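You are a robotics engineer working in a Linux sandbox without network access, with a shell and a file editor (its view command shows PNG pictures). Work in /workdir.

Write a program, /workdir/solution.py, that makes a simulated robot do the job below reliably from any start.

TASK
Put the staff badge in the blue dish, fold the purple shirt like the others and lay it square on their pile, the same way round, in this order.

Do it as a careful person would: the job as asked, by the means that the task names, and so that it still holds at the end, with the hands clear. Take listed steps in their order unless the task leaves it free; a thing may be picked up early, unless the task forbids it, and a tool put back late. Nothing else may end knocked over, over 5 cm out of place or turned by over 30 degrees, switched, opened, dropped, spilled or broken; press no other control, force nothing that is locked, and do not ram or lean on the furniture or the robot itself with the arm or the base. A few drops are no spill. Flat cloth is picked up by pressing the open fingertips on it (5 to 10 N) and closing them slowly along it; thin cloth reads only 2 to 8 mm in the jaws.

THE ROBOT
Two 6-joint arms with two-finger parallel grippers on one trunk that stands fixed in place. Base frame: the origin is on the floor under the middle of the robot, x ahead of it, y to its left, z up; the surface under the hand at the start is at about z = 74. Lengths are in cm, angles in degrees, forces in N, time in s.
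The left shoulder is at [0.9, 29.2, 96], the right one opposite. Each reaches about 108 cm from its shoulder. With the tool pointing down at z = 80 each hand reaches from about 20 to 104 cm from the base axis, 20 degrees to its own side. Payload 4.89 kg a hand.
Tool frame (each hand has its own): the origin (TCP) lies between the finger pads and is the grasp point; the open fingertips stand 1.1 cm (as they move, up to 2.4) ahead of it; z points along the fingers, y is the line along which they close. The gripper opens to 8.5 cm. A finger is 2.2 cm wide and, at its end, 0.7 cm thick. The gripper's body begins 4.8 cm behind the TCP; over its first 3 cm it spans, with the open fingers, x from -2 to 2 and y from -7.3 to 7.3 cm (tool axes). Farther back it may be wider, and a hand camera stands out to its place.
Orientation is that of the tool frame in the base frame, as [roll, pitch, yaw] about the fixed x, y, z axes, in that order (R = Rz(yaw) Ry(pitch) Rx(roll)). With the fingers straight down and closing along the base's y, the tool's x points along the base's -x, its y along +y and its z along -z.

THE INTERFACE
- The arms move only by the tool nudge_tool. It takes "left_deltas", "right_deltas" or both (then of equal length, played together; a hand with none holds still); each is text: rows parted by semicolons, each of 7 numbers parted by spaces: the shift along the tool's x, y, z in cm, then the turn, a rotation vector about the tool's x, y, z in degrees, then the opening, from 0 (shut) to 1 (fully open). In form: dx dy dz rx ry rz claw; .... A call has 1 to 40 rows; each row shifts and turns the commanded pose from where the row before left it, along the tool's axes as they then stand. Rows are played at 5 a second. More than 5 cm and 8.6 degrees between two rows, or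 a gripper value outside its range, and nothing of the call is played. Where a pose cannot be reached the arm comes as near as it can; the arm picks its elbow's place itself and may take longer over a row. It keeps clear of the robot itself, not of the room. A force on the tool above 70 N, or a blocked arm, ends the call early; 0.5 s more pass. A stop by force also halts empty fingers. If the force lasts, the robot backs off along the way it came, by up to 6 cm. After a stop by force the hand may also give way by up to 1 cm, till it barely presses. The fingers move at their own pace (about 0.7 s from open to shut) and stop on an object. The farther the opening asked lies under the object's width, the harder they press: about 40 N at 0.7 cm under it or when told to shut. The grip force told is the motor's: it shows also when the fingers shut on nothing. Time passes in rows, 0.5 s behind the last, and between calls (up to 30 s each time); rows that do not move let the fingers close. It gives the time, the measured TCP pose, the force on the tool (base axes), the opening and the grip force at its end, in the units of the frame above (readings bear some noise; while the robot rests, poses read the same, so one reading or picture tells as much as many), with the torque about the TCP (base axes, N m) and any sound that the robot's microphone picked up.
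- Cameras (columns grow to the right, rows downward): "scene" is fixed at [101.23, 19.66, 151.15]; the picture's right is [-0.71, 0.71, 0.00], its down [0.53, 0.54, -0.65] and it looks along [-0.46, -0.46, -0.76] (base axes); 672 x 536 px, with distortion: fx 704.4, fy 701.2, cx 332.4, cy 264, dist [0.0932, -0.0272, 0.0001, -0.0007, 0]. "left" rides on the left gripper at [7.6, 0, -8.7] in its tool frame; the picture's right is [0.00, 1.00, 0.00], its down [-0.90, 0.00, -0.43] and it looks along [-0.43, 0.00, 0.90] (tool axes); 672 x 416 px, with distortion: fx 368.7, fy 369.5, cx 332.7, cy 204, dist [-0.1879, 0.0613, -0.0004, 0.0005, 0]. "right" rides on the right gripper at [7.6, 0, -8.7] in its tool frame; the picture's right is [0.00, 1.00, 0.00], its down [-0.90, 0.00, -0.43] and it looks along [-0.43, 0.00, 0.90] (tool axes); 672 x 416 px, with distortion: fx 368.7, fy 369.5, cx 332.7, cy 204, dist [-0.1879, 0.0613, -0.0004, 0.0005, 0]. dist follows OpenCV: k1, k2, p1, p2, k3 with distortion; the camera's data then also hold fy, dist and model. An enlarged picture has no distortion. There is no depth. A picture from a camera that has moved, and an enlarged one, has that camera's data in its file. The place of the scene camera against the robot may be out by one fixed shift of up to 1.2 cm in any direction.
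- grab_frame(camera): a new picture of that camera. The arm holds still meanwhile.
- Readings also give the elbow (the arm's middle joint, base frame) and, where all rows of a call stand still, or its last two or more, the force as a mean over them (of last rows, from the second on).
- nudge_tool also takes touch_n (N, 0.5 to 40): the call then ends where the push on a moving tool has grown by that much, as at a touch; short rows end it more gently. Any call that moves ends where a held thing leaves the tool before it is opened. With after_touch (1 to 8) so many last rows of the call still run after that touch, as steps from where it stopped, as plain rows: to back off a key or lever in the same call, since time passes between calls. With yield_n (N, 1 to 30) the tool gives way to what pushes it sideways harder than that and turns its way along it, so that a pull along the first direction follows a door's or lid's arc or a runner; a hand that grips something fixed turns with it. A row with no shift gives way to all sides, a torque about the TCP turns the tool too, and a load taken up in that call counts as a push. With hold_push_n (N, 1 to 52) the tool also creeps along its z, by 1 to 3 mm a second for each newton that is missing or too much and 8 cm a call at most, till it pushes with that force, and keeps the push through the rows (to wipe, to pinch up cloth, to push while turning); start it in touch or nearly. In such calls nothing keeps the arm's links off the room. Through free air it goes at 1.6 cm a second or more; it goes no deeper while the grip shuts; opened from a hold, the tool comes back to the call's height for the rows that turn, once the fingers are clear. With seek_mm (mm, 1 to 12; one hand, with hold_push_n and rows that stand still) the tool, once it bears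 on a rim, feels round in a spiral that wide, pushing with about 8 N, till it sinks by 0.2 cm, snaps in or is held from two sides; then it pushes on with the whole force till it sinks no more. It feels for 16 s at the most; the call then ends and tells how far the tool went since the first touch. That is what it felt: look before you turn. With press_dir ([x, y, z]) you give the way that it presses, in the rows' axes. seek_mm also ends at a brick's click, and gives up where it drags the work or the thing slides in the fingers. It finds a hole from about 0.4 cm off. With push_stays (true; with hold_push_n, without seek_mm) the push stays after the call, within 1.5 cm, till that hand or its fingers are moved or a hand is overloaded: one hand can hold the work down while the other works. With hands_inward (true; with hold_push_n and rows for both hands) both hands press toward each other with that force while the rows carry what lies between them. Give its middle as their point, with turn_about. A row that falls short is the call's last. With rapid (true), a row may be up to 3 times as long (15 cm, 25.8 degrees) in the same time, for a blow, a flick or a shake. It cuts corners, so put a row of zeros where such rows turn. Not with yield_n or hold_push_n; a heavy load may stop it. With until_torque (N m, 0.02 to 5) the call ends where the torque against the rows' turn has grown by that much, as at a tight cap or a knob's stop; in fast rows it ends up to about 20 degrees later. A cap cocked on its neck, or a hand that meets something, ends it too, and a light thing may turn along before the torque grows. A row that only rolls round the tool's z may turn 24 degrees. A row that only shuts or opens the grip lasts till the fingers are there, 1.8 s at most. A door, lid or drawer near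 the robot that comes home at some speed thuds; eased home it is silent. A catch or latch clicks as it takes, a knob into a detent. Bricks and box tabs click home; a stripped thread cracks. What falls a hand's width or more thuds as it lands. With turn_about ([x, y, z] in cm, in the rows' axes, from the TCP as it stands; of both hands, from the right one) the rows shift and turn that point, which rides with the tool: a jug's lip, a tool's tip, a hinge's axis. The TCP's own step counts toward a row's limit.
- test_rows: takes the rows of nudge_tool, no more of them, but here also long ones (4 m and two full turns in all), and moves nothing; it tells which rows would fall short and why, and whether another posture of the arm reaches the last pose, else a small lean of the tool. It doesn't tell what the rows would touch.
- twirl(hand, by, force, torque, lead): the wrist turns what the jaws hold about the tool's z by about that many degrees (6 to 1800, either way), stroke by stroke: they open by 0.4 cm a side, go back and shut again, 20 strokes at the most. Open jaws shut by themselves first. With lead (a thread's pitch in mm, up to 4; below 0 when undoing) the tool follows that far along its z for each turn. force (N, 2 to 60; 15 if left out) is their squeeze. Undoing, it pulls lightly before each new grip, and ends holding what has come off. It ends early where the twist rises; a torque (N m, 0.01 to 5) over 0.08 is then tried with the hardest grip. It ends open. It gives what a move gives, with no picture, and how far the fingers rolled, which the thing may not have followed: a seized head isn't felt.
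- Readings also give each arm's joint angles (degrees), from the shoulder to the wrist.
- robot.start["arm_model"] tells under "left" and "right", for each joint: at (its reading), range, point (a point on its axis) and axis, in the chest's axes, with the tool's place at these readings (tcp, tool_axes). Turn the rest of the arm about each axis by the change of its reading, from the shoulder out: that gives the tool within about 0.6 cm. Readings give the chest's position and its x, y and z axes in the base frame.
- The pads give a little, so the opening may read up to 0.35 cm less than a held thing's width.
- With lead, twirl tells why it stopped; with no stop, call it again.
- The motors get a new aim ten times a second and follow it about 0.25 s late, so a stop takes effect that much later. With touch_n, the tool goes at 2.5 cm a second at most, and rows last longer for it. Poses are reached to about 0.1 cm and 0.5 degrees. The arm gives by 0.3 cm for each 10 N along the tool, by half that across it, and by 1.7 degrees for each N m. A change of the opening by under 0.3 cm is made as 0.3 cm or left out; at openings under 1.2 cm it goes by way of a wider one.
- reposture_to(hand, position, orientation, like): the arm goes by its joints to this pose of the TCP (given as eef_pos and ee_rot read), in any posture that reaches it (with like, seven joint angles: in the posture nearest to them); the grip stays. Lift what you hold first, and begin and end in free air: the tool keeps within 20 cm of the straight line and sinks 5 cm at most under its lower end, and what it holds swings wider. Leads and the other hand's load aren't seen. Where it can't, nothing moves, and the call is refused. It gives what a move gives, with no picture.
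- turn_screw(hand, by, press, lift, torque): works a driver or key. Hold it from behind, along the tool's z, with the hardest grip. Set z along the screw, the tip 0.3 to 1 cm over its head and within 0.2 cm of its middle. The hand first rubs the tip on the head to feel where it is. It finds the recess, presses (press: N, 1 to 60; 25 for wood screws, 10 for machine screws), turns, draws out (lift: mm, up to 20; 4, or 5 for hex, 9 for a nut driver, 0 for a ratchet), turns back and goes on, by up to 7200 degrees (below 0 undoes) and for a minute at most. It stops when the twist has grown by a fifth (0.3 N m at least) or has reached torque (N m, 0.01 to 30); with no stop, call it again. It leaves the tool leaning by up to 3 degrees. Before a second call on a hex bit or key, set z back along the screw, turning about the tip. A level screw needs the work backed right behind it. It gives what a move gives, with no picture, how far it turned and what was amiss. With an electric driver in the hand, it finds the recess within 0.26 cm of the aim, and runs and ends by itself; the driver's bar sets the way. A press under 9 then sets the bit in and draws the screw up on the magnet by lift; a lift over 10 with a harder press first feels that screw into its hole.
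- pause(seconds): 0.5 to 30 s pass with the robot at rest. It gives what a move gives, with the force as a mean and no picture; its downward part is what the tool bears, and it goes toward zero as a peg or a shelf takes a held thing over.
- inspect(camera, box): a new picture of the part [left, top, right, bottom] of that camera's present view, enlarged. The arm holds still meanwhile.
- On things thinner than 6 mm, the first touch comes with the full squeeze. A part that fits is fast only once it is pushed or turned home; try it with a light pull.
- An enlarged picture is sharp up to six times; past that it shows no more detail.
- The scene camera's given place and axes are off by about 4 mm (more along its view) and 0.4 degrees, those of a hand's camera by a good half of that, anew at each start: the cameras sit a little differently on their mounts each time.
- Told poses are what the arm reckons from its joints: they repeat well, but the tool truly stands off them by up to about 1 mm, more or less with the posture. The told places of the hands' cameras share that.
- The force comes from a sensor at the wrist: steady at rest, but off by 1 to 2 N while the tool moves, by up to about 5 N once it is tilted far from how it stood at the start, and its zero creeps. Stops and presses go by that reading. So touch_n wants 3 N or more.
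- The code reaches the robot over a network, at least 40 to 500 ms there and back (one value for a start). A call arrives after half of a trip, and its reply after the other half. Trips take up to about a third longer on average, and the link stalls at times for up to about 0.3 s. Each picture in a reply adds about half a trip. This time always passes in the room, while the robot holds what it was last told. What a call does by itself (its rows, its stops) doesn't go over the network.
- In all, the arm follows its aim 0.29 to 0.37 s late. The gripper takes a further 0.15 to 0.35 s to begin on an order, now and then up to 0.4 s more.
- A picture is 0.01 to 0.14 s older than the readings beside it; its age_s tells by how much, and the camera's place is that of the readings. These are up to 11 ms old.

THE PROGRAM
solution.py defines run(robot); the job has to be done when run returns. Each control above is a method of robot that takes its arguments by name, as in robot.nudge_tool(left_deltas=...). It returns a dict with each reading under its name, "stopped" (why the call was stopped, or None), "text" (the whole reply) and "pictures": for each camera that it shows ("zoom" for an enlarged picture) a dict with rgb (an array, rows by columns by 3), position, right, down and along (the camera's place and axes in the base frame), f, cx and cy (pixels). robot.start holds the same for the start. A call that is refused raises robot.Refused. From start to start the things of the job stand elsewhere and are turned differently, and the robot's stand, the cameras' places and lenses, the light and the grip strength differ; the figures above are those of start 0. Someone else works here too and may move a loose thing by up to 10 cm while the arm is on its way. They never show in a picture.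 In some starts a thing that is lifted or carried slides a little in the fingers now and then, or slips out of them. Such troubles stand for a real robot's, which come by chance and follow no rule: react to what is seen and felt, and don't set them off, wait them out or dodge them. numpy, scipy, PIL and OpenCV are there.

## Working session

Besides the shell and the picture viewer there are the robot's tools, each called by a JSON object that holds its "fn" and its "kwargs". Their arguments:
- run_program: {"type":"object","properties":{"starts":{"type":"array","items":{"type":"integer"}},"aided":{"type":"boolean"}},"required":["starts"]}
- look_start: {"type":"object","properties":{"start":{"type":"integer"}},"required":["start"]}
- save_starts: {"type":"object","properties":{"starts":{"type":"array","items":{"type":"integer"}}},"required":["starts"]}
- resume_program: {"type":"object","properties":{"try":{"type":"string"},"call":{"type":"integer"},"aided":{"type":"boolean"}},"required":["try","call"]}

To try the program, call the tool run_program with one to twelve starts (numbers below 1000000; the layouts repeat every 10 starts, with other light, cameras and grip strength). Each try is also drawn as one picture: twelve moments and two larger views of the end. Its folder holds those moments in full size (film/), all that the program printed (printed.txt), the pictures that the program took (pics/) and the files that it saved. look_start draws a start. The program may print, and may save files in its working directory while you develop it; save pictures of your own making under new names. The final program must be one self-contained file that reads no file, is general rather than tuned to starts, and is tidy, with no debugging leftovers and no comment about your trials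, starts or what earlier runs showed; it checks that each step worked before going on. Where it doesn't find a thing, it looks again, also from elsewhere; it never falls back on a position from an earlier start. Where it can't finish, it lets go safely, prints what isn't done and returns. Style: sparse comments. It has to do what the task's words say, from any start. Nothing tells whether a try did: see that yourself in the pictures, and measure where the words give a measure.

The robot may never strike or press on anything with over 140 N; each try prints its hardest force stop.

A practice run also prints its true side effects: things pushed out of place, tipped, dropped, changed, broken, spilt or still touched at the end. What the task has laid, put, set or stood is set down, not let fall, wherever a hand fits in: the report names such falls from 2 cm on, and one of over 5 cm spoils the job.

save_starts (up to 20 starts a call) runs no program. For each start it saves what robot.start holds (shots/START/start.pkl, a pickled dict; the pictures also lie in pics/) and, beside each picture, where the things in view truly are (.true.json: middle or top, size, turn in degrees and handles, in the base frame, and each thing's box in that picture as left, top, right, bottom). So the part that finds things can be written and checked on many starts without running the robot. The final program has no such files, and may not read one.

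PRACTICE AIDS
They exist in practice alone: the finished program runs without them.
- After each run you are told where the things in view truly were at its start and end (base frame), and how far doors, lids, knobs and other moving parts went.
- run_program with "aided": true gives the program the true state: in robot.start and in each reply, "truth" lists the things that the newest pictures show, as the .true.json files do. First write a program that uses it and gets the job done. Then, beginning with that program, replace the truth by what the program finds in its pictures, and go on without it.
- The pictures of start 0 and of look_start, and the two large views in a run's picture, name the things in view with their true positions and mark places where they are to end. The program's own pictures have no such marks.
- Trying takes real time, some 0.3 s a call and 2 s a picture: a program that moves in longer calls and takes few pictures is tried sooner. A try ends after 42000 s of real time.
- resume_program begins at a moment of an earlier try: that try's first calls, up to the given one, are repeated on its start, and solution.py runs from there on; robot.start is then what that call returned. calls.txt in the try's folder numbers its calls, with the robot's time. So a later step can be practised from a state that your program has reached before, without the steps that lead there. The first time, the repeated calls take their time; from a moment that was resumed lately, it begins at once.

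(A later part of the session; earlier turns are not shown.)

```bash
cd /workdir/dev; sed -n 1,420p job.py
```

```text
SHIRT_LENGTH, SHIRT_WIDTH, CUFF_TO_HEM = 71.3, 47.6, 44.8
COLLAR_OUT = 10.6  # how far the collar hangs over the table's edge for the cross fold
HANG_AXIS = vec(66, -7)  # where the shirt is held up in the air
SLANT = 120  # the heading of the first side fold, which both arms can reach
GRIP_DEPTH, GRIP_SPAN = 4.2, 25.3  # the two pinches on that fold


def need(condition, otherwise):
    if not condition:
        raise Trouble(otherwise)


def first(candidates, score):
    """The first candidate that scores above zero, or else the best."""
    best, top = None, -math.inf
    for candidate in candidates:
        value = score(candidate)
        if value > 0:
            return candidate
        if value > top:
            best, top = candidate, value
    return best


def together(*paths):
    """Joins lists of legs so that they are played side by side."""
    return [{k: v for leg in legs for k, v in leg.items()} for legs in itertools.zip_longest(*paths, fillvalue={})]


def drape(body, side):
    """The way of a held edge, as distances from its end and heights, that folds a hanging cloth under at body."""
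    landing = 2 * body - side - 4
    return [(landing - 8, side + 15), (landing, side + 1), (body + 3, body + 3), (body - 2, body - 2.5),
            (16, 15.5), (9, 8.5), (4, 4.5), (0, 2.3)]


def within(inner, outer, slack):
    """Whether one rectangle lies inside another."""
    for axis, size in ((outer.yaw, outer.long), (outer.yaw + 90, outer.short)):
        a = math.radians(inner.yaw - axis)
        half = (inner.long * abs(math.cos(a)) + inner.short * abs(math.sin(a))) / 2
        if abs((inner.mid - outer.mid) @ along(axis)[:2]) + half > size / 2 + slack:
            return False
    return True


class Job(Rig):
    def note(self, *what):
        pass

    def clear(self, hand, *poses):
        return min(margin(hand, pose, self.wall) for pose in poses)

    def lookout(self, hand, shift=0.0):
        y = SIDE[hand] * 21 + shift
        return (*aim(vec(52, y, 136), vec(88, y, 74)), JAW)

    def overhead(self, hand, x, y, height=50):
        """A view down on a spot of the table, from as near above it as the arm allows."""
        views = (aim(vec(x - back, y, self.table + height), vec(x + 5, y, self.table)) for back in range(14, 42, 2))
        return (*first(views, lambda pose: self.clear(hand, pose) - 1), JAW)

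    def survey(self):
        """Finds the pile, the table's limits and its height."""
        for shift in (0, 14, min(0, self.pos["right"][1] + 21) / 2):
            self.go({h: self.lookout(h, shift) for h in HANDS})
            pics = [self.look(h) for h in HANDS]
            piles, heaps = zip(*(find_garments(p, 74) for p in pics))
            pile = piles[0] or piles[1]
            heap = heaps[0] if heaps[1] is None else heaps[1]
            if pile and heap is not None:
                break
        else:
            raise Trouble("the pile or the loose shirt is not in sight")
        self.pile_top = match_height(pics, pile.mid, 11, np.arange(68, 90, 0.25))[0]
        v, top = find_table(pics[0], self.pile_top - 3, heap)
        free = v.depth(top) * (np.hypot(v.x - 6, v.y - 42) < 86) * (v.y < pile.mid[1]) * (v.y > heap[1])
        spot = vec(*v.best(free), self.pile_top + 0.5)
        self.go({"left": tips(spot + 8 * UP, down())}, {"left": tips(spot, down())})
        need(self.go({"left": tips(spot - 12 * UP, down())}, step=0.4, touch_n=4), "the table was not felt")
        self.table = self.tip("left")[2] + 0.03 * self.force("left")[2]
        self.edge, end = table_limits(*find_table(pics[1], self.table, heap))
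        self.wall = end - 0.3
        self.feel_edge(spot[1])
        self.go({"left": (self.pos["left"] + vec(-2, 0, 20),)}, {"left": self.overhead("left", *pile.mid, 54)})
        pic = self.look("left")
        self.pile_top = match_height([pics[0], pic], pile.mid, 11, self.pile_top + np.arange(-2, 2, 0.1))[0] + 0.1
        v = TopView(pic, self.pile_top, around(pile.mid, 26))
        blobs = v.blobs(v.cloth, 300)
        need(blobs, "the pile is not in sight")
        self.pile, self.pile_print = v.squared(blobs[0]), find_print(v, blobs[0])
        self.width_wanted, self.length_wanted = self.pile.short + 0.8, self.pile.long + 0.9
        self.beside_pile = self.pile.mid[1] - self.pile.short / 2 - 0.7
        self.heap = heap
        self.note("survey", self.table, self.edge, self.wall, self.pile_top, self.pile, self.pile_print, heap)
        return pics

    def feel_edge(self, y):
        front = vec(self.edge - 4, y, self.table)
        self.go({"left": (self.pos["left"] + 8 * UP,)}, *({"left": tips(front + z * UP, down())} for z in (8, -2)))
        need(self.go({"left": (self.pos["left"] + 6 * AHEAD,)}, step=0.3, touch_n=3.5), "the table's edge was not felt")
        self.note("edge", self.edge)
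        self.edge = self.tip("left")[0] + 1.1
        self.go({"left": (self.pos["left"] - 1.5 * AHEAD,)})

    def bench(self):
        return (self.edge + 0.5, self.edge + 55), (self.wall, self.beside_pile)

    def near(self, point, half=17):
        (x0, x1), ys = around(point, half)
        return (max(x0, self.edge - 0.5), x1), ys

    def find_small_things(self, pics):
        """The badge and the dish; looks afresh, and from elsewhere, while one is missing."""
        badge = dish = None
        for shift in (None, 0, -8, 10):
            if shift is not None:
                self.go({"right": (self.pos["right"] + UP * max(0, self.table + 22 - self.pos["right"][2]),)},
                        {"right": self.lookout("right", max(shift, self.wall + 46))})
                pics = [self.look(c) for c in ("scene", "left", "right")]
            for pic in reversed(pics):
                badge = badge or find_badge(pic, self.table + 0.8, self.bench(), plain=bool(shift))
                dish = dish or find_dish(pic, self.table, self.bench())
            if badge and dish:
                return badge, dish
        raise Trouble("the badge or the dish is not in sight")

    def over_dish(self, dish, lean):
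        """The badge goes across the dish, the fingers leaning toward the wall to keep the wrist off it."""
        heading = (dish.yaw + 90) % 180 - 180
        at = vec(*dish.mid, self.table + 1.3)
        if lean > 0:
            options = [facing(heading, lean + more, 180) for more in (0, 4, 8, 12)]
        else:
            options = [facing(heading, more - lean) for more in (0, 4, 8)]
        return first((tips(at, r, 3.4) for r in options), lambda pose: self.clear("right", pose))

    def badge_grip(self, badge, dish):
        """A leaning grip that suits both the badge and the dish."""
        def pose(lean, heading):
            return tips(vec(*badge.mid, self.table + 0.95), facing(heading, abs(lean), 180 * (lean > 0)), 3.4)

        options = [(sign * lean, badge.yaw + half) for sign in (1, -1) for lean in (30, 36, 20) for half in (0, 180)]
        lean, heading = first(options, lambda o: min(
            self.clear("right", pose(*o), gaze(pose(*o)[1], vec(*badge.mid, self.table), 27)),
            1 + self.clear("right", self.over_dish(dish, o[0])) - 10 * abs(
                abs(self.over_dish(dish, o[0])[1][2, 2]) - math.cos(math.radians(o[0])))))
        return pose(lean, heading), lean

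    def close_look(self, finder, z, thing, pose, rise=0.2):
        """Looks at a thing from near, and follows it if it has been moved."""
        for _ in range(3):
            view = gaze(pose(thing)[1], vec(*thing.mid, self.table), 27, rise)
            if self.go({"right": view}):
                return None, None
            pic = self.look("right")
            seen = finder(pic, z, self.near(thing.mid))
            if seen is None or np.linalg.norm(seen.mid - thing.mid) < 3:
                return seen, pic
            thing = seen
        return None, None

    def take_badge(self, badge, dish):
        self.go({"right": (*gaze(self.badge_grip(badge, dish)[0][1], vec(*badge.mid, self.table), 27), 6.5)})
        badge, _ = self.close_look(lambda *a: find_badge(*a) or find_badge(*a, plain=True), self.table + 0.9, badge,
                                   lambda b: self.badge_grip(b, dish)[0])
        if badge is None:
            return None
        (p, r, _), lean = self.badge_grip(badge, dish)
        self.note("badge", badge, lean)
        self.go({"right": (p + 8 * UP, r, 5.8 if within(badge, dish, 3) else 6.5)}, {"right": (p + 2.5 * UP,)})
        if self.go({"right": (p,)}, step=0.5, touch_n=7) and self.pos["right"][2] > p[2] + 1.2:
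            return None
        self.go({"right": (None, None, 0.8)})
        return lean if 1.2 < self.width("right") < 4.2 else None

    def put_badge(self, dish, lean):
        """Gives the dish once the badge has been let go in it."""
        def held():
            return self.pos["right"] + self.rot["right"][:, 2] * reach(3.4)

        r = self.over_dish(dish, lean)[1]
        lane = vec(min(held()[0], self.edge + 10), (held()[1] + dish.mid[1]) / 2, self.table + 10)
        if self.go({"right": (self.pos["right"] + 5 * UP,), "step": 2.5}, {"right": tips(lane, r, 3.4)[:2]}):
            return None
        seen, pic = self.close_look(find_dish, self.table, dish, lambda d: self.over_dish(d, lean), 0.29)
        if seen is None and self.width("right") > 1.2:
            seen = next(filter(None, (find_dish(self.look(c), self.table, self.bench()) for c in ("left", "scene"))), None)
            seen = dish if seen is None or np.linalg.norm(seen.mid - dish.mid) < 2.5 else seen
        if self.width("right") < 1.2:
            return None
        p, r, _ = self.over_dish(seen, lean)
        if pic:
            way, top = along(seen.yaw + 90), held() + 0.65 * UP
            p = p - way * np.clip((find_band(pic, top) - top) @ way, -1.5, 1.5)
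        self.note("dish", seen, p)
        if self.go({"right": (p + 7 * UP, r)}, {"right": (p + 2.4 * UP,)}):
            return None
        self.go({"right": (p - UP,)}, step=0.4, touch_n=4)
        self.go({"right": (None, None, self.width("right") + 1.2)})
        self.go({"right": (self.pos["right"] + 4 * UP,), "step": 2}, {"right": (*gaze(r, vec(*seen.mid, self.table), 27), JAW)})
        return seen

    def release_badge(self):
        if self.asked["right"] < 1 and 2.2 < self.width("right") < 4.2:
            self.go({"right": (self.pos["right"] - 25 * UP,)}, step=0.7, touch_n=5)
        self.go({"right": (None, None, 6.5)})

    def stow_badge(self):
        pics = self.survey()
        for _ in range(6):
            badge, self.dish = self.find_small_things(pics)
            lean = self.take_badge(badge, self.dish)
            dish = self.put_badge(self.dish, lean) if lean else None
            pics = []
            if dish:
                pic = self.look("right")
                self.dish = find_dish(pic, self.table, self.near(dish.mid)) or dish
                badge = find_badge(pic, self.table + 1.3, self.near(dish.mid), plain=True)
                self.note("placed", badge, self.dish)
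                if badge and within(badge, self.dish, -0.2):
                    return
            else:
                self.release_badge()
        raise Trouble("the badge would not stay in the dish")

    def holding(self, *hands):
        return all(0.06 < self.width(h) < 2.2 for h in hands)

    def carry(self, *legs, step=4.5, most=14):
        """Moves with the cloth in both hands, and makes sure that it stays there."""
        stopped = self.go(*legs, step=step, most=most)
        need(not stopped and self.holding(*HANDS), "the shirt slipped or snagged")

    def pinch(self, grips, opening=4.5):
        """Presses open fingertips on cloth and shuts them; grips maps a hand to a spot and an orientation."""
        low = {h: tips(vec(*spot, self.table + 0.3), r, opening) for h, (spot, r) in grips.items()}
        self.go({h: (p + 12 * UP, r, w) for h, (p, r, w) in low.items()}, {h: (p + 3 * UP,) for h, (p, _, _) in low.items()})
        self.go(low, step=0.5, touch_n=11)
        self.go({h: (self.pos[h] + 0.15 * UP, None, 0.0) for h in grips})
        return self.holding(*grips)

    def see_cloth(self, hand, z, box):
        """A view from above and the largest piece of cloth in it; looks from elsewhere if there is none."""
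        for shift in (None, vec(-4, 0, 6), vec(0, -SIDE[hand] * 8, 0)):
            if shift is not None:
                self.go({hand: (self.pos[hand] + shift,)})
            v = TopView(self.look(hand), z, box)
            blobs = v.blobs(v.opened(v.cloth, 0.5), 150)
            if blobs:
                return v, blobs[0]
        raise Trouble("the shirt is not in sight")

    def pick_shirt(self):
        self.go({"right": (self.pos["right"] + vec(0, 6, 6), None, JAW)},
                {"right": self.overhead("right", self.heap[0] - 3, max(self.heap[1] + 8, self.wall + 26))})
        v, blob = self.see_cloth("right", self.table + 1.5, self.bench())
        spots = find_lobes(v, blob)
        if not spots:
            return False
        spot = spots[0] + 1.3 * unit(spots[0] - v.points(blob).mean(0))
        self.note("lobes", spots, spot)
        self.go({"left": self.watch(30)})
        return self.pinch({"right": (spot, down())})

    def watch(self, bearing):
        """The left hand's view of the hanging shirt."""
        r = facing(-bearing, 60)
        return vec(*HANG_AXIS, self.table + 43) - 38 * along(-bearing) - r @ CAM_AT, r, JAW

    def hang(self, twist):
        """Lifts the shirt clear and gives the ends that hang lowest."""
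        top = tips(vec(*HANG_AXIS, self.table + 96), facing(20 + twist, 90))
        stopped = self.go({"right": top, "left": self.watch(104)}, {"rows": 3}, most=14)
        need(not stopped and self.holding("right"), "the shirt slipped or snagged")
        pics = [self.look("left")]
        for bearing in (82, 60):
            self.go({"left": self.watch(bearing)})
            pics.append(self.look("left"))
        ends = hanging_ends(pics, HANG_AXIS)
        self.note("tips", ends)
        return ends

    def catch(self, end):
        """Takes a hanging end in the air, one finger going between it and the rest."""
        r, across = facing(end.heading, 60), along(end.heading + 90)
        p = end.point + 3.6 * UP + 0.7 * along(end.heading)
        self.go({"left": (p - 11 * r[:, 2] - 8 * along(end.heading), r, JAW)}, {"left": (p - 11 * r[:, 2] - 2 * along(end.heading),)})
        v = SideView(self.look("left"), end.point, end.heading)
        i = min(v.ends(), key=lambda k: np.linalg.norm(v.point(k) - end.point), default=None)
        if i is not None and np.linalg.norm(v.point(i) - end.point) < 4:
            sides = np.clip(v.s[v.lobe(i, 3.0)], v.s[i] - 3.2, v.s[i] + 3.2)
            out = np.sign((end.point[:2] - HANG_AXIS) @ across[:2])
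            p = p + across * out * max(sides.mean() * out, (sides * out).min() + JAW / 2 - 0.9)
            self.note("catch", v.point(i), sides, p)
        self.go({"left": (p - 7 * r[:, 2],)}, {"left": (p,)}, step=3)
        self.go({"left": (p + 0.4 * r[:, 2], None, 0.0)}, {"rows": 4})
        return self.holding("left")

    def half_span(self):
        return (self.tip("left")[1] - self.tip("right")[1]) / 2

    def pair(self, x, z, half, rots, drop=0.0, **leg):
        """A leg for both hands, their fingertips side by side; z counts from the table, and the left is lower by drop."""
        return {h: tips(vec(x, self.lane + SIDE[h] * half, self.table + z - SIDE[h] * drop / 2), rots[h]) for h in HANDS} | leg

    def leaning(self, lean, spots, roll=0.0):
        """Both hands leaned ahead, each turned aside as far as the given places need."""
        def score(hand, r):
            return self.clear(hand, *(tips(vec(x, self.lane + SIDE[hand] * half, self.table + z), r) for x, z, half in spots))

        return {h: first((facing(heading, lean, -SIDE[h] * roll) for heading in (0, -10, -20, 10, -30, -40, 20)),
                         lambda r: score(h, r)) for h in HANDS}

    def choose_lane(self, shift=0.0):
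        a = math.radians(self.dish.yaw)
        dish = self.dish.mid[1] + (self.dish.long * abs(math.sin(a)) + self.dish.short * abs(math.cos(a))) / 2
        self.lane = self.beside_pile - np.clip((self.beside_pile - dish) / 2 + 1.5, 26.5, 29) + shift

    def lower_hem(self):
        """Spreads the cuffs and lowers the shirt in front of the table; tells whether its hem hangs there."""
        e = self.edge
        rots = self.leaning(55, [(e - 8, 41, 36), (e + 18, 30, 36), (e + 12, 60, 37)])
        if self.go(self.pair(e + 12, 60, 30, rots), most=14) or not self.holding(*HANDS):
            return False
        self.go(self.pair(e + 12, 60, 38, rots), step=0.4, touch_n=3.5)
        half = self.half_span() - 0.8
        self.note("span", 2 * half)
        self.carry(self.pair(e - 4, 58, half, rots), self.pair(e - 8, 56, half, rots, step=2), self.pair(e - 8, CUFF_TO_HEM, half, rots, step=3))
        v = SideView(self.look("scene"), vec(e - 8, self.lane), 0, (self.table + 3, self.table + 7))
        self.note("hem down", v.cloth[abs(v.s) < 14].mean())
        if v.cloth[abs(v.s) < 14].mean() > 0.7:
            return True
        self.carry(self.pair(e - 8, 58, half, rots))
        return False

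    def take_cuffs(self):
        """Hangs the shirt from one cuff and catches the other, until it hangs open from both."""
        need(any(self.pick_shirt() for _ in range(3)), "the shirt could not be picked up")
        self.go({"right": (self.pos["right"] + vec(-5, 0, 35), facing(20, 30)), "left": self.watch(80)}, most=14)
        for twist in (0, -20, -35, 15, -20):
            ends = self.hang(twist)
            lobes = [e for e in ends[1:] if e.point[2] < ends[0].point[2] + 15]
            if not lobes:
                continue
            if self.catch(max(lobes, key=lambda e: np.linalg.norm((e.point - ends[0].point)[:2]))):
                caught = {h: (self.pos[h], self.rot[h]) for h in HANDS}
                if self.lower_hem():
                    return
                self.go(caught, most=14)
            self.let_go(["left"], JAW, 14)
        raise Trouble("the shirt could not be spread by its cuffs")

    def lay_hem(self):
        """From the cuffs: lays the hem over the front edge and drops the rest behind it."""
        e, half, rots = self.edge, self.half_span(), dict(self.rot)
        low = self.leaning(45, [(e + 31, 7, 19), (e + 32.5, 22, half - 1)])
        self.carry(self.pair(e + 5, CUFF_TO_HEM, half, rots), self.pair(e + 19, 36.5, half, rots),
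                   self.pair(e + 32.5, 25, half - 1, low), self.pair(e + 31, 7, 19, low), step=3.5)
        self.go({h: (self.pos[h] + 0.5 * UP, None, 5.0) for h in HANDS}, {h: (self.pos[h] + 2 * UP,) for h in HANDS} | {"rows": 3},
                {h: (self.pos[h] + vec(-6, 0, 16),) for h in HANDS})

    def front_pictures(self, hands):
        targets = {h: vec(self.edge, self.lane + SIDE[h] * 15, self.table) for h in hands}
        self.go({h: (*aim(t + vec(-24, SIDE[h] * 5, 26), t, -SIDE[h] * LEFT), JAW) for h, t in targets.items()})
        return {h: self.look(h) for h in hands}

    def lip(self, pic):
        return SideView(pic, vec(self.edge - 1.5, self.lane), 0, (self.table - 25, self.table))

    def overhang(self, pic, y):
        """How much cloth hangs over the front edge at y; below zero where it ends short of the edge."""
        v = self.lip(pic)
        hang = self.table + 0.6 - np.median(v.low[abs(self.lane + v.s - y) < 1.2])
        if hang < 1.0:
            top = TopView(pic, self.table, ((self.edge - 2, self.edge + 12), (y - 1, y + 1)))
            hang = self.edge - top.x[top.cloth].min(initial=self.edge + 12)
        return hang

    def hem_corners(self, hands):
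        """For each hand the y of a spot inside its hem corner, and the overhang there."""
        corners = {}
        for h, pic in self.front_pictures(hands).items():
            v = self.lip(pic)
            end = (SIDE[h] * v.s[v.low < self.table - 0.6]).max(initial=0)
            y = self.lane + SIDE[h] * ((end if end > 17 else 22) - 3)
            corners[h] = y, self.overhang(pic, y)
        return corners

    def shift_hem(self, corners):
        """Pulls hem corners along the table until a finger's length hangs over the edge."""
        self.go({h: (self.pos[h] + vec(8, 0, 4),) for h in corners})
        self.pinch({h: (vec(self.edge + 3 - min(hang, 0), y), down()) for h, (y, hang) in corners.items()}, 4.0)
        self.go({h: (self.pos[h] + UP,) for h in corners},
                {h: (self.pos[h] + vec(hang - 4.2, 0, 1),) for h, (_, hang) in corners.items()}, step=2)
        self.let_go(corners)

    def let_go(self, hands, opening=3.0, back=8.0):
        self.go({h: (self.pos[h] - 0.3 * self.rot[h][:, 2], None, opening) for h in hands},
                {**{h: (self.pos[h] - 1.2 * self.rot[h][:, 2],) for h in hands}, "rows": 3},
                {h: (self.pos[h] - back * self.rot[h][:, 2],) for h in hands})

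    def hook(self, hand, y, hang, roll):
        """Legs that hook one finger under cloth that hangs over the edge and lift it as the jaws shut."""
        def poses(r):
            normal = r[:, 1] * np.sign(r[2, 1])
            deep = np.clip(hang + 1.3, 4.2, JAW * normal[2] - 0.6)
            face = -0.6 - 1.1 * abs(r[0, 0])
            lower = [(-6, 3, JAW), (-5, -deep, JAW), (face + 1.9, -deep, JAW), (face + 1.7, -3.9, JAW),
                     (face, -3.0, JAW), (face, -1.2, JAW / 2), (face, 0.4, 0)]
            return [tips(vec(self.edge + x, y, self.table + z) + normal * w / 2, r, w) for x, z, w in lower]

        options = (facing(heading, lean, roll) for lean in (70, 65, 60, 55) for heading in (0, -10, -20, -30, -40, -50))
        path = first(map(poses, options), lambda p: self.clear(hand, *p))
        paces = ({}, {}, {"step": 3}, {"step": 1.5}, {"rows": 2}, {"rows": 3}, {"rows": 3})
        return [{hand: pose, **pace} for pose, pace in zip(path, paces)] + [{"rows": 3}]

    def take_hem(self):
```

```bash
cd /workdir/dev; sed -n 420,700p job.py
```

```text
    def take_hem(self):
        """Gives how far inside the hem each hand holds it."""
        for tries_left in range(4, -1, -1):
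            corners = self.hem_corners(HANDS)
            self.note("hem", corners)
            hangs = [hang for _, hang in corners.values()]
            need(min(hangs) > -10 and max(hangs) < 16, "the hem does not lie at the table's edge")
            if min(hangs) < 1.6 or max(hangs) > (6.5 if tries_left > 2 else 7.2):
                self.shift_hem(corners)
                continue
            stopped = self.go(*together(*(self.hook(h, *c, -SIDE[h] * 90) for h, c in corners.items())))
            self.note("edge grasp")
            if not stopped and self.holding(*HANDS):
                return vec(*hangs) - 0.6
            self.let_go(HANDS, 6.0, 12)
        raise Trouble("the hem could not be taken")

    def lay_face_down(self, depths):
        """From the hem: lays the shirt chest down, the shoulders over the front edge, and folds the hem up to them."""
        e, half, drop = self.edge, self.half_span(), 0.5 * (depths[0] - depths[1]) + 0.3
        length = SHIRT_LENGTH - depths.mean() - COLLAR_OUT
        self.fold = fold = e - COLLAR_OUT + self.length_wanted
        panel = e + length - fold - 4.4
        rots = self.leaning(60, [(e - 6, length, half), (e + 4, 68, half), (fold + 4.5, panel + 4, half), (e + 24, 46, half)], 90)
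        low = self.leaning(55, [(fold - panel, 2, half), (fold - 8, 14, half)], 90)

        def at(x, z, **leg):
            return self.pair(x, z, half, low if z < 16 else rots, drop * (z > 2), **leg)

        self.carry({h: (self.pos[h] + vec(1, 0, 8),) for h in HANDS}, at(e + 10, 30), at(e + 4, 68))
        self.note("hem hang")
        self.carry(at(e - 6, 66, step=2.5), at(e - 6, length - 1, step=3), at(e + 5, length - 1), step=3.5)
        self.note("edge contact")
        self.carry(*(at(e + length - lag(z, 7), z) for z in (48, 38)), at(fold + 4.5, panel + 4),
                   *(at(fold - panel + lag(z), z) for z in (panel - 2, 14, 7, 1.8)), step=3.5)
        self.note("hem laid")
        self.let_go(HANDS)

    def reaching(self, hand, point, r, opening=0.0, toward=None):
        """The fingertips at a point, leaned from orientation r as far as the arm's reach needs."""
        if toward is None:
            toward = math.degrees(math.atan2(point[1] - SIDE[hand] * 42, point[0] - 6))
        return first((tips(point, turn(along(toward - 90), lean) @ r, opening) for lean in range(0, 60, 3)),
                     lambda pose: self.clear(hand, pose) - 0.8)

    def flat_shirt(self, origin, heading):
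        """The points of the shirt on the table, as distances from an origin along a heading and to its left."""
        box = (self.edge - 1, self.edge + 48), (self.lane - 30, self.beside_pile - 1.2)
        v, blob = self.see_cloth("right", self.table + 1.2, box)
        points = v.points(blob) - origin[:2]
        return points @ along(heading)[:2], points @ along(heading + 90)[:2]

    def rim_pinch(self, hand, rim, inward, depth, yaw, tilt, toward=None):
        """The pose for a pinch across the cloth's rim, the outer fingertip pressing on the table."""
        opening = (depth + 1.0) / math.cos(math.radians(tilt))
        spot = vec(*rim[:2], self.table) + (depth - 1.0) / 2 * along(inward)
        r = self.reaching(hand, spot + UP, down(yaw, tilt, inward), opening, toward)[1]
        return tips(spot + UP * (1.1 * abs(r[2, 0]) + opening / 2 * abs(r[2, 1]) - 0.2), r, opening)

    def press(self, poses):
        for h, pose in poses.items():
            self.go({h: pose}, step=0.5, touch_n=12)
        self.note("pressed")

    def take_side(self):
        """The left hand hooks the left shoulder, the right hand pinches the corner behind it."""
        def hook():
            return self.hook("left", self.lane + out, self.overhang(pic, self.lane + out), 90)

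        pic = self.front_pictures(["left"])["left"]
        # The shoulder slopes up behind the hem; it is hooked where enough of it still hangs over.
        out = np.clip(min(u + (self.overhang(pic, self.lane + u) - 4.5) / 0.6 for u in range(13, 18)), 16, 21)
        self.note("overhangs", [self.overhang(pic, self.lane + u) for u in (0, 4, 7, 10, 14, 17, 20, 23, 26)], out)
        self.go({"left": (self.pos["left"] + vec(0, 16, 0),)})
        self.go({"right": self.overhead("right", self.fold - 14, self.lane + 10, 42)})
        s, t = self.flat_shirt(vec(self.fold, self.lane), 0)
        fold = np.median([s[abs(t - u) < 1].max(initial=-99) for u in range(-8, 9, 2)]) - 0.2
        need(abs(fold) < 4, "the cross fold is out of place")
        rim = np.median([t[abs(s - fold + d) < 0.3].max(initial=0) for d in (1.5, 2, 2.6, 3.2, 4)])
        need(18 < rim < 29, "the doubled shirt does not lie straight")
        corner = vec(self.fold + fold - 2.4, min(self.lane + rim, self.beside_pile - 3.4))
        p, r, opening = pose = self.rim_pinch("right", corner, -90, 3.0, 0, 6, 0)
        self.note("rim", rim, self.fold + fold - self.edge)
        self.go(*together([{"right": (p + 12 * UP, r, opening)}, {"right": (p + 3 * UP,)}], hook()))
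        self.note("hooked")
        if self.width("left") < 0.32:
            self.let_go(["left"], 6.0)
            out -= 2
            self.go(*hook())
        self.press({"right": pose})
        self.go({"right": (self.pos["right"] + 0.15 * UP, None, 0.0)})
        self.note("corner")
        need(self.holding(*HANDS), "the side could not be taken")
        return {"left": out - 1.65, "right": corner[1] - 3.4 - self.lane}

    def fold_on_table(self, grips):
        """Lifts the shirt by its side and drapes it chest up, the other side folded under; gives the crease's middle."""
        span = (self.tip("right") - self.tip("left"))[0] - 0.3
        start, held = (self.tip("left") + self.tip("right")) / 2, dict(self.rot)
        grip = np.mean(list(grips.values()))
        crease = vec(self.edge + 18, self.beside_pile - 9.5, self.table) - span / 2 * along(SLANT)
        inward = along(SLANT + 90)
        body = grip + self.width_wanted / 2 + 4.9
        end = crease + (body - 2.4) * inward

        def both(mid, heading, roll=90, pull=UP):
            spots = {h: mid + SIDE[h] * span / 2 * along(heading) + pull * (grips[h] - grip) * roll / 90 for h in HANDS}
            return {"left": tips(spots["left"], turn(UP, heading - 180) @ held["left"] @ turn(UP, roll)),
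                    "right": self.reaching("right", spots["right"], down(heading - 180))}

        path = [end - u * inward + z * UP for u, z in drape(body, grip + SHIRT_WIDTH / 2)]
        rise = vec(*start[:2], self.table + 40) + vec(-2, -14, 0)
        self.carry({"left": (self.pos["left"] + vec(0, -1, 5), held["left"] @ turn(UP, 30)), "right": (self.pos["right"] + vec(0, -1, 5),)},
                   both(start + vec(0, -7, 20), 180, 75), both(rise, 165), both(path[0], SLANT), {"rows": 2}, step=4, most=6)
        self.note("side hang")
        self.carry(*(both(p, SLANT) for p in path[1:4]), *(both(p, SLANT, 90, unit(p - crease)) for p in path[4:-1]), step=3, most=8)
        self.note("side laid")
        self.let_go(HANDS, 3.5, 11)
        return crease

    def sweep(self, hands, inward):
        """Shuts the jaws while each hand follows its outer finger, so that the inner one keeps all the layers pinned."""
        for rest, rows in ((0.35, 4), (0.0, 2)):
            self.go({h: (self.pos[h] + 0.1 * UP + self.asked[h] * (1 - rest) / 2 * inward, None, self.asked[h] * rest)
                     for h in hands} | {"rows": rows})
        self.go({}, {h: (self.pos[h] + 1.2 * UP,) for h in hands})

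    def take_crease(self, mid):
        """Pinches both ends of the crease that lies about a point; gives the grips' depths and the shirt's length."""
        inward = along(SLANT + 90)
        self.go({"left": (self.pos["left"] + vec(0, 0, 16),), "right": (self.pos["right"] + vec(5, -3, 16),)},
                {"left": self.overhead("left", self.edge, self.beside_pile + 22, 42),
                 "right": self.overhead("right", mid[0], mid[1] + 2, 44)})
        s, t = self.flat_shirt(mid, SLANT)

        def rim(at):
            return np.median([t[abs(s - at - d) < 0.3].min(initial=99) for d in (-1, -0.5, 0, 0.5, 1)])

        fold = np.median([s[abs(t - rim(-6) - d) < 0.4].min(initial=99) for d in range(3, 9)])
        spots = {"right": fold + 2.4, "left": fold + 2.4 + GRIP_SPAN}
        self.note("laid", fold, [rim(fold + d) for d in (2.4, 8, 14, 20, 26, 30, 33)], [s[abs(t - rim(10) - d) < 0.5].max(initial=0) - fold for d in (1, 3, 5, 7, 9, 14, 21)])
        self.note("cross", [s[abs(t - rim(-6) - d) < 0.4].min(initial=99) for d in (3, 6, 10, 14, 18, 22)])
        need(all(abs(rim(at)) < 7 for at in spots.values()), "the side fold is out of place")
        # Where the crease bulges out, its inner layers lie farther in.
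        depths = {h: np.clip(rim(spots["right"]) - rim(at) + 1.8, GRIP_DEPTH, 6) for h, at in spots.items()}
        thin = HANDS
        for again in (False, True):
            if again:
                self.go({h: (self.pos[h] - 3 * inward, None, 6.0) for h in thin} | {"rows": 4})
                depths.update({h: depths[h] + 1.3 for h in thin})
            poses = {h: self.rim_pinch(h, mid + spots[h] * along(SLANT) + rim(spots[h]) * inward, SLANT + 90, depths[h], SLANT, 8)
                     for h in thin}
            self.go({h: (p + vec(0, 0, 6) if again else p + vec(-3, 0, 14), r, w) for h, (p, r, w) in poses.items()},
                    {h: (p + 4 * UP,) for h, (p, _, _) in poses.items()})
            self.press(poses)
            self.sweep(thin, inward)
            self.note("crease", depths)
            thin = [h for h in thin if self.width(h) < 0.52]
            if not thin:
                break
        need(self.holding(*HANDS), "the crease could not be taken")
        shoulder = s[abs(t - rim(spots["left"]) - 2) < 0.5].max(initial=0) - fold
        self.note("shoulder", shoulder)
        return depths, np.clip(shoulder + 0.6, self.pile.long - 2, self.pile.long + 2)

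    def fold_on_pile(self, depths, length):
        """Swings the shirt round by its crease and drapes it on the pile, which makes the second side fold."""
        pile, width, held = self.pile, self.width_wanted, GRIP_DEPTH - 0.9
        span = (self.tip("left") - self.tip("right")) @ along(SLANT) - 0.5
        start, inward, back = (self.tip("left") + self.tip("right")) / 2, along(pile.yaw + 90), along(SLANT + 90)
        end = vec(*pile.mid, self.pile_top) + (span / 2 + 2.5 - length / 2) * along(pile.yaw) - (width / 2 - held) * inward
        body = width - held + 0.65

        def both(mid, heading, *tilts, slack=-UP):
            spots = {h: mid + SIDE[h] * span / 2 * along(heading) + 0.6 * (depths[h] - GRIP_DEPTH) * slack for h in HANDS}
            return {h: self.reaching(h, spots[h], down(heading, tilt, heading + 90)) for h, tilt in zip(HANDS, tilts)}

        # The flap lands a little toward the collar, which keeps it off the pile's front edge.
        path = [(end + u * inward + z * UP + 1.6 * min(1, (z - 2) / 22) * along(pile.yaw), unit(max(0, body - z) * inward - z * UP))
                for u, z in drape(body, (width + SHIRT_WIDTH) / 2 - held - 1.8)]
        tilts = [(-10, 40), (-10, 45), (-5, 45), (5, 45), (15, 50), (25, 55), (30, 55)]
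        rise = start + 14 * back + 36 * UP
        top = vec(*rise[:2], path[0][0][2])
        self.carry({h: (self.pos[h] + 2 * back + 5 * UP,) for h in HANDS}, step=3.5)
        self.note("raised")
        self.carry(both(start + 8 * back + 20 * UP, SLANT, 0, 0), both(rise, SLANT - 10, 0, 5), step=3.5, most=5)
        self.note("lifted")
        self.carry(*(both(top + (path[0][0] - top) * f ** 2, SLANT + f * (pile.yaw - SLANT), -10 * f, 35 * f)
                     for f in (0.3, 0.55, 0.8, 1)), {"rows": 2}, step=4, most=5)
        self.note("swung")
        self.carry(*(both(p, pile.yaw, *tilt, slack=slack) for (p, slack), tilt in zip(path[1:], tilts)), step=2.5, most=5)
        self.note("draped")
        self.leave_pile(inward)

    def leave_pile(self, inward):
        p, r = dict(self.pos), dict(self.rot)

        def away(back, aside, up):
            shift = vec(-up / 2, 0, up) - aside * inward
            return {h: self.reaching(h, p[h] + (reach(2.6) - back) * r[h][:, 2] + shift, r[h], 2.6) for h in HANDS}

        self.go({h: (p[h] + 0.6 * UP, None, 2.6) for h in HANDS}, {"rows": 2},
                away(1, 1, 0.6) | {"rows": 3}, away(2.5, 4, 0) | {"rows": 3}, most=5)
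        self.go(away(3, 7, 12))

    def check_pile(self):
        self.go({"right": tips(vec(self.edge - 2, self.lane - 10, self.table + 30), down(), JAW),
                 "left": self.overhead("left", *self.pile.mid, 52)})
        v, blob = self.see_cloth("left", self.pile_top + 2, around(self.pile.mid, 26))
        self.note("top", v.box(blob), v.squared(blob), self.pile, find_print(v, blob), self.pile_print)
        need(within(v.box(blob), self.pile, 2.8), "it does not lie square on the pile")
        if self.pile_print is not None:
            mark = find_print(v, blob)
            need(mark is not None and np.linalg.norm(mark - self.pile_print) < 5, "it does not lie the same way round")

    def fold_shirt(self):
        self.choose_lane(2.5)
        self.take_cuffs()
        self.lay_hem()
        self.choose_lane()
        self.lay_face_down(self.take_hem())
        self.crease = self.fold_on_table(self.take_side())

    def stack_shirt(self):
        self.fold_on_pile(*self.take_crease(self.crease))
        self.check_pile()

    def set_down(self):
        """Lowers what the hands still hold onto the table, lets go and draws back."""
        high = [h for h in HANDS if self.holding(h) and self.tip(h)[2] > self.table + 10]
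        if high:
            spots = {h: vec(self.edge + 20, self.lane + SIDE[h] * 13, self.table) for h in high}
            self.go(*({h: self.reaching(h, p + z * UP, down()) for h, p in spots.items()} for z in (35, 8)), most=6)
        self.release_badge()
        self.let_go(HANDS, 6.0)
        self.go({h: (self.pos[h] + UP * max(0, self.robot.start[h + "_eef_pos"][2] - self.pos[h][2]),) for h in HANDS})


def run(robot):
    job = Job(robot)
    steps = {"putting the badge in the dish": job.stow_badge, "folding the shirt": job.fold_shirt,
             "laying it on the pile": job.stack_shirt}
    for i, step in enumerate(steps.values()):
        try:
            step()
        except (Trouble, robot.Refused, IndexError, ValueError) as trouble:
            print("Not done: %s (%s)." % ("; ".join(list(steps)[i:]), trouble))
            with contextlib.suppress(robot.Refused):
                job.set_down()
            return
    print("Done.")
```

```bash
cd /workdir/dev; cat hook.py x1.py tp.py; cat fake.py | head -80; cat chk5.py
```

```text
import os, re, time, pickle
T0 = time.time()
np.set_printoptions(precision=1, suppress=True, linewidth=200)
def fmt(v):
    if isinstance(v, (float, np.floating)): return "%.1f" % v
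    if isinstance(v, dict): return "{" + ", ".join("%s:%s" % (k, fmt(x)) for k, x in v.items()) + "}"
    if isinstance(v, (list, tuple, np.ndarray)): return "(" + " ".join(fmt(x) for x in v) + ")"
    return str(v)
NUM = re.findall(r"start(\d+)", os.getcwd())
NUM = int(NUM[-1]) if NUM else -1
KEEP = ("table", "edge", "wall", "pile_top", "pile", "heap", "dish", "lane", "half", "fold", "width_wanted", "length_wanted", "beside_pile", "pile_print", "crease")
def skeleton(hand, p, r):
    m = vec(1, -SIDE[hand], 1); base = vec(6, -42, 96)
    q = np.radians(posture(hand, p, r)[0])
    out, across = along(math.degrees(q[0])), along(math.degrees(q[0]) + 90)
    z = r[:, 2] * m; w2 = p * m - 24.2 * z
    el = base + 42.5 * (math.sin(q[1]) * out + math.cos(q[1]) * UP)
    w1 = w2 - 10 * unit(np.cross(z, across)) - 13.4 * across
    w1b = w1 + 13.4 * across
    segs = [("upper", base + 13.8 * across, el + 13.8 * across, 5.5), ("elbow", el - 4 * across, el + 16 * across, 6), ("fore", el, w1, 4.2),
            ("w1", w1 - 2 * across, w1b, 4.5), ("w2", w1b + 0.3 * (w1b - w2), w2, 4.5), ("w3", w2 - 3 * z, p * m - 10 * z, 4.5)]
    segs = [(n, a * m, b * m, k) for n, a, b, k in segs]
    return segs + [("jaw", p + r @ (0, -5, -6), p + r @ (0, 5, -6), 2.5), ("fing", p + r @ (0, 0, -6), p + r @ (0, 0, 2), 2), ("cam", p + r @ (4, 0, -10), p + r @ (10, 0, -10), 2.8)]
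def gap(L, R):
    t = np.linspace(0, 1, 9)[:, None]
    A, B = skeleton("left", *L[:2]), skeleton("right", *R[:2])
    return min((np.linalg.norm((a + t * (b - a))[:, None] - (c + t * (d - c))[None], axis=2).min() - k - l, n, m) for n, a, b, k in A for m, c, d, l in B)
class Dev(Job):
    calls = 0
    check = False
    def note(self, *what):
        s = " | ".join("%s %s w%.2f F%s" % (h[0], fmt(self.tip(h)), self.width(h), fmt(self.force(h))) for h in HANDS)
        print("#%d t%.0f r%.0f" % (self.calls, self.last["t"], time.time() - T0), " ".join(fmt(w) for w in what), "||", s, flush=True)
        if what[0] in self.snap:
            self.look("scene"); self.shirt()
    snap = ()
    def shirt(self):
        for t in self.truth:
            if t["name"] == "purple work shirt":
                print("    true own", fmt(t["own_corners"]), "neck", fmt(t["neck"]), "top", t["top_z"], flush=True)
                return t
    def look(self, camera):
        self.calls += 1
        r = self.robot.grab_frame(camera=camera)
        self.truth = r.get("truth", [])
        pic = dict(r["pictures"][camera], on_hand=camera != "scene")
        return {**pic, **{k: vec(*pic[k]) for k in ("position", "right", "down", "along")}}
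    slow = 0
    def take(self, reply):
        now = time.time()
        if hasattr(self, "t_last"):
            self.calls += 1
            if now - self.t_last > 330: print("    SLOW #%d %.0f s" % (self.calls, now - self.t_last))
        self.t_last = now
        Job.take(self, reply)
    def go(self, *legs, step=4.5, spin=8.0, **options):
        path = self.plan(legs, step, spin)
        for h, poses in path.items():
            m = [margin(h, p, getattr(self, "wall", -58.5)) for p in poses]
            if min(m) < -0.7:
                i = int(np.argmin(m)); q, sp, rt = posture(h, *poses[i][:2])
                print("    WARN #%d" % self.calls, h, "row %d/%d m %.1f" % (i, len(m), m[i]), fmt(poses[i][0]), fmt(q), "spare %.1f right %.1f" % (sp, rt))
        if self.check:
            n = max(map(len, path.values()))
            g = [gap(*(path[h][i] if h in path else (self.pos[h], self.rot[h]) for h in HANDS)) for i in range(n)]
            i = min(range(n), key=lambda k: g[k][0])
            if g[i][0] < 3: print("    WARN #%d near row %d/%d" % (self.calls, i, n), fmt(g[i]))
        out = Job.go(self, *legs, step=step, spin=spin, **options)
        if out and "as was asked" not in out: print("    STOP #%d" % self.calls, out[:110])
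        elif not out:
            for h, poses in path.items():
                if np.linalg.norm(poses[-1][0] - self.pos[h]) > 0.9: print("    SHORT #%d" % self.calls, h, fmt(poses[-1][0]), fmt(self.pos[h]))
        return out
    def save(self):
        pickle.dump({k: (tuple(getattr(self, k)) if k in ("pile", "dish") else getattr(self, k)) for k in KEEP if hasattr(self, k)}, open("/workdir/tmp/state_%d.pkl" % NUM, "wb"))
    def load(self):
        for k, v in pickle.load(open("/workdir/tmp/state_%d.pkl" % NUM, "rb")).items():
            setattr(self, k, Box(*v) if k in ("pile", "dish") else v)
    def pile_views(self):
        t = self.shirt(); print("    final", t and {k: t[k] for k in t if k in ("centre", "size", "yaw", "top_z")})
        m = vec(*self.pile.mid, self.pile_top)
        self.go({"left": (*aim(m + vec(-16, 22, 44), m + vec(2, 0, 0)), JAW), "right": (*aim(m + vec(-28, -36, 17), m + vec(0, 0, 0), LEFT), JAW)})
        self.look("right")
        self.go({"right": (vec(58, -25, 105), down(), JAW)})
        self.go({"left": (*aim(m + vec(-40, 6, 14), m + vec(0, 0, 0), -LEFT), JAW)})
        self.look("left")
    def peek(self):
        self.go({"right": self.overhead("right", self.edge + 12, self.lane, 44)})
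        self.look("right")
    def top_views(self):
        e = self.edge
        self.go({h: self.overhead(h, e + 14, self.lane + SIDE[h] * 15, 52) for h in HANDS})
        pics = {h: self.look(h) for h in HANDS}
        self.shirt()
        return pics


THIN = dict(left=0.52, right=0.52)
def run(robot):
    globals().update(VARIANT.get(NUM, {}))
    print("variant", VARIANT.get(NUM))
    j = Dev(robot)
    j.snap = ("corner", "laid", "raised")
    try:
        j.stow_badge(); j.fold_shirt(); j.save()
        try: j.stack_shirt()
        except Trouble as t: print("CHECK", t)
        j.pile_views()
    except Trouble as t:
        print("TROUBLE", t); j.look("scene"); j.shirt()
    j.note("end")

L = dict(THIN=dict(left=2, right=0.52)); LR = dict(THIN=dict(left=2, right=2))
VARIANT = {80: {}, 81: L, 82: {}, 83: {}, 84: {}, 85: {}, 86: {}, 87: L, 88: {}, 89: {}, 93: {}, 96: LR}
import glob, numpy as np
from cam import load as ld
G={}; exec(open('/workdir/solution.py').read(),G); globals().update({k:v for k,v in G.items() if k!='load'})
OFF={0:(0,0),1:(0,0),5:(0,0),2:(5,-5),7:(5,-5),3:(5,-15),4:(0,-10),6:(0,-10),8:(0,-10),9:(0,-10)}
for d in sorted(glob.glob('../runs/02[23]_start*')):
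    n=int(d.split('start')[-1]); o=vec(*OFF[n%10])
    fs=sorted(glob.glob(d+'/pics/*_left.png')); out=[]
    for f,z in ((fs[2],77.4),(fs[-2],79.4)):
        p=ld(f); p['on_hand']=True
        v=TopView(p,z,around(vec(79,28.9)+o,26)); b=v.blobs(v.opened(v.cloth,.5),150)
        if b:
            b=b[0]; inner=v.depth(b)>2
            for m in (inner&(v.light>np.median(v.light[b])+0.35), inner&(v.light>np.median(v.light[b])+0.15)&(v.b<np.median(v.b[b])-0.1)):
                out.append("%s %4.1f"%(np.round(np.median(v.points(m),0)-o,1) if m.any() else None, v.area(m)))
    print(n,*out,sep=' | ')
"""Kinematic stand-in: checks rows, reach and time, with vision replaced by known numbers."""
import sys, pickle, json, runpy, numpy as np
from scipy.spatial.transform import Rotation
class Fake:
    class Refused(Exception): pass
    def __init__(s, n):
        s.start = pickle.load(open(f"/workdir/shots/{n}/start.pkl", "rb"))
        s.things = {}
        for c in ("scene", "left", "right"):
            for t in json.load(open(f"/workdir/shots/{n}/pics/000_{c}.true.json"))["things"]: s.things.setdefault(t["name"], t)
        s.off = np.array(s.things['purple work shirt']['centre'][:2]) - (84.8, -19.8)
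        s.st = dict(s.start); s.t = 0; s.floor = 0.3
    def nudge_tool(s, **kw):
        st = dict(s.st); n = 0; st["stopped"] = None
        for h in ("left", "right"):
            if h + "_deltas" in kw:
                p = np.array(st[h + "_eef_pos"]); r = Rotation.from_euler("xyz", st[h + "_ee_rot"], degrees=True).as_matrix()
                rows = kw[h + "_deltas"].split(";"); n = len(rows); assert n <= 40
                k = 3 if kw.get("rapid") else 1
                for row in rows:
                    v = np.array(row.split(), float)
                    assert np.linalg.norm(v[:3]) <= 5 * k and (np.linalg.norm(v[3:6]) <= 8.6 * k) and 0 <= v[6] <= 1, row
                    p = p + r @ v[:3]; r = r @ Rotation.from_rotvec(v[3:6], degrees=True).as_matrix()
                st[h + "_eef_pos"] = list(p); st[h + "_ee_rot"] = list(Rotation.from_matrix(r).as_euler("xyz", degrees=True)); st[h + "_grip_width"] = max(s.floor, v[6] * 8.5)
        s.t += n * 0.2 + 0.9; st["t"] = s.t; s.st = st
        return st
    def grab_frame(s, camera): return s.start
    def pause(s, seconds): return s.st
import sys, glob, numpy as np, io, contextlib
from fake import Fake
G={}; exec(open('/workdir/solution.py').read(),G); globals().update({k:v for k,v in G.items() if k!='load'})
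show=[int(a) for a in sys.argv[1:] if a[0]!='-']
for num in (show or list(G['VARIANT'])):
    n=num%10; G['NUM']=num; G['THIN']=dict(left=.2,right=.2)
    f=Fake(n); o=f.off
    class T(Dev):
        check=True
        def survey(s):
            s.table=74; s.edge=59.9+o[0]; s.wall=-58.5+o[1]; s.pile_top=77.2; s.pile=Box(vec(78.95,28.9)+o,35.1,27.25,1.4,.9); s.heap=vec(84.8,-19.6)+o
            s.width_wanted, s.length_wanted = s.pile.short + .8, s.pile.long + 1.2
            s.beside_pile = s.pile.mid[1] - s.pile.short / 2 - 0.7
            s.go({h:s.lookout(h) for h in HANDS}); f.floor=3.4; return [1]
        def pick_shirt(s):
            f.floor=.3
            s.go({"right": (s.pos["right"] + vec(0, 6, 6),)},{"right": s.overhead("right", s.heap[0] - 3, max(s.heap[1] + 8, s.wall + 26))})
            s.go({"left": s.watch(30)})
            return s.pinch({"right": (vec(77.5,-9.5)+o, down())})
        def hem_corners(s,hands):
            Dev.hem_corners(s,hands); s.k=getattr(s,'k',0)+1
            return {h:(s.lane+SIDE[h]*20,4.5 if s.k>1 else 7.5) for h in hands}
        def save(s): pass
        def see_cloth(s,*a): raise Trouble("nothing")
        def flat_shirt(s,origin,heading):
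            if heading==0: S,T=np.meshgrid(np.arange(-26,.3,.25),np.arange(-24,24.3,.25))
            else: S,T=np.meshgrid(np.arange(-14.4,21,.25),np.arange(0,30,.25))
            return S.ravel(),T.ravel()
        def overhang(s,pic,y): return max(4,7.3-0.6*(y-s.lane-14))
        def note(s,*a):
            Dev.note(s,*a); print('      q', *(fmt(posture(h,s.pos[h],s.rot[h])[0]) +' z'+fmt(s.rot[h][:,2]*10)+' y'+fmt(s.rot[h][:,1]*10) for h in HANDS))
    b,d=f.things['staff badge'],f.things['dish']
    B=Box(vec(*b['centre'][:2]),5.6,3.4,b['yaw'],1); D=Box(vec(*d['top'][:2]),12,9,(d['yaw']+180)%180-90,1)
    def fb(pic,z,box,plain=False):
        if abs(z-75.3)<.01: return B._replace(mid=D.mid,yaw=D.yaw+90)
        return B if z<76 else None
    G['find_badge']=fb; G['find_dish']=lambda *a:D
    G['hanging_ends']=lambda *a:[End(vec(64,-15,100),5,-80),End(vec(74,-4,107),5,(-68,-92)[n%2])]
    class SV(SideView):
        def __init__(s,pic,spot,heading=None,heights=(60,175)):
            SideView.__init__(s,pic,spot,heading,heights)
            if heights[1]-heights[0]<5: s.cloth[:]=True
    G['SideView']=SV
    G['Dev']=T
    buf=io.StringIO()
    with contextlib.redirect_stdout(buf): G['run'](f)
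    L=buf.getvalue().split('\n')
    print(num,round(f.t),); print('\n'.join(l for l in L if 'WARN' in l or 'TROUBLE' in l))
    if show: print('\n'.join(l[:170] for l in L[-44:]))
```

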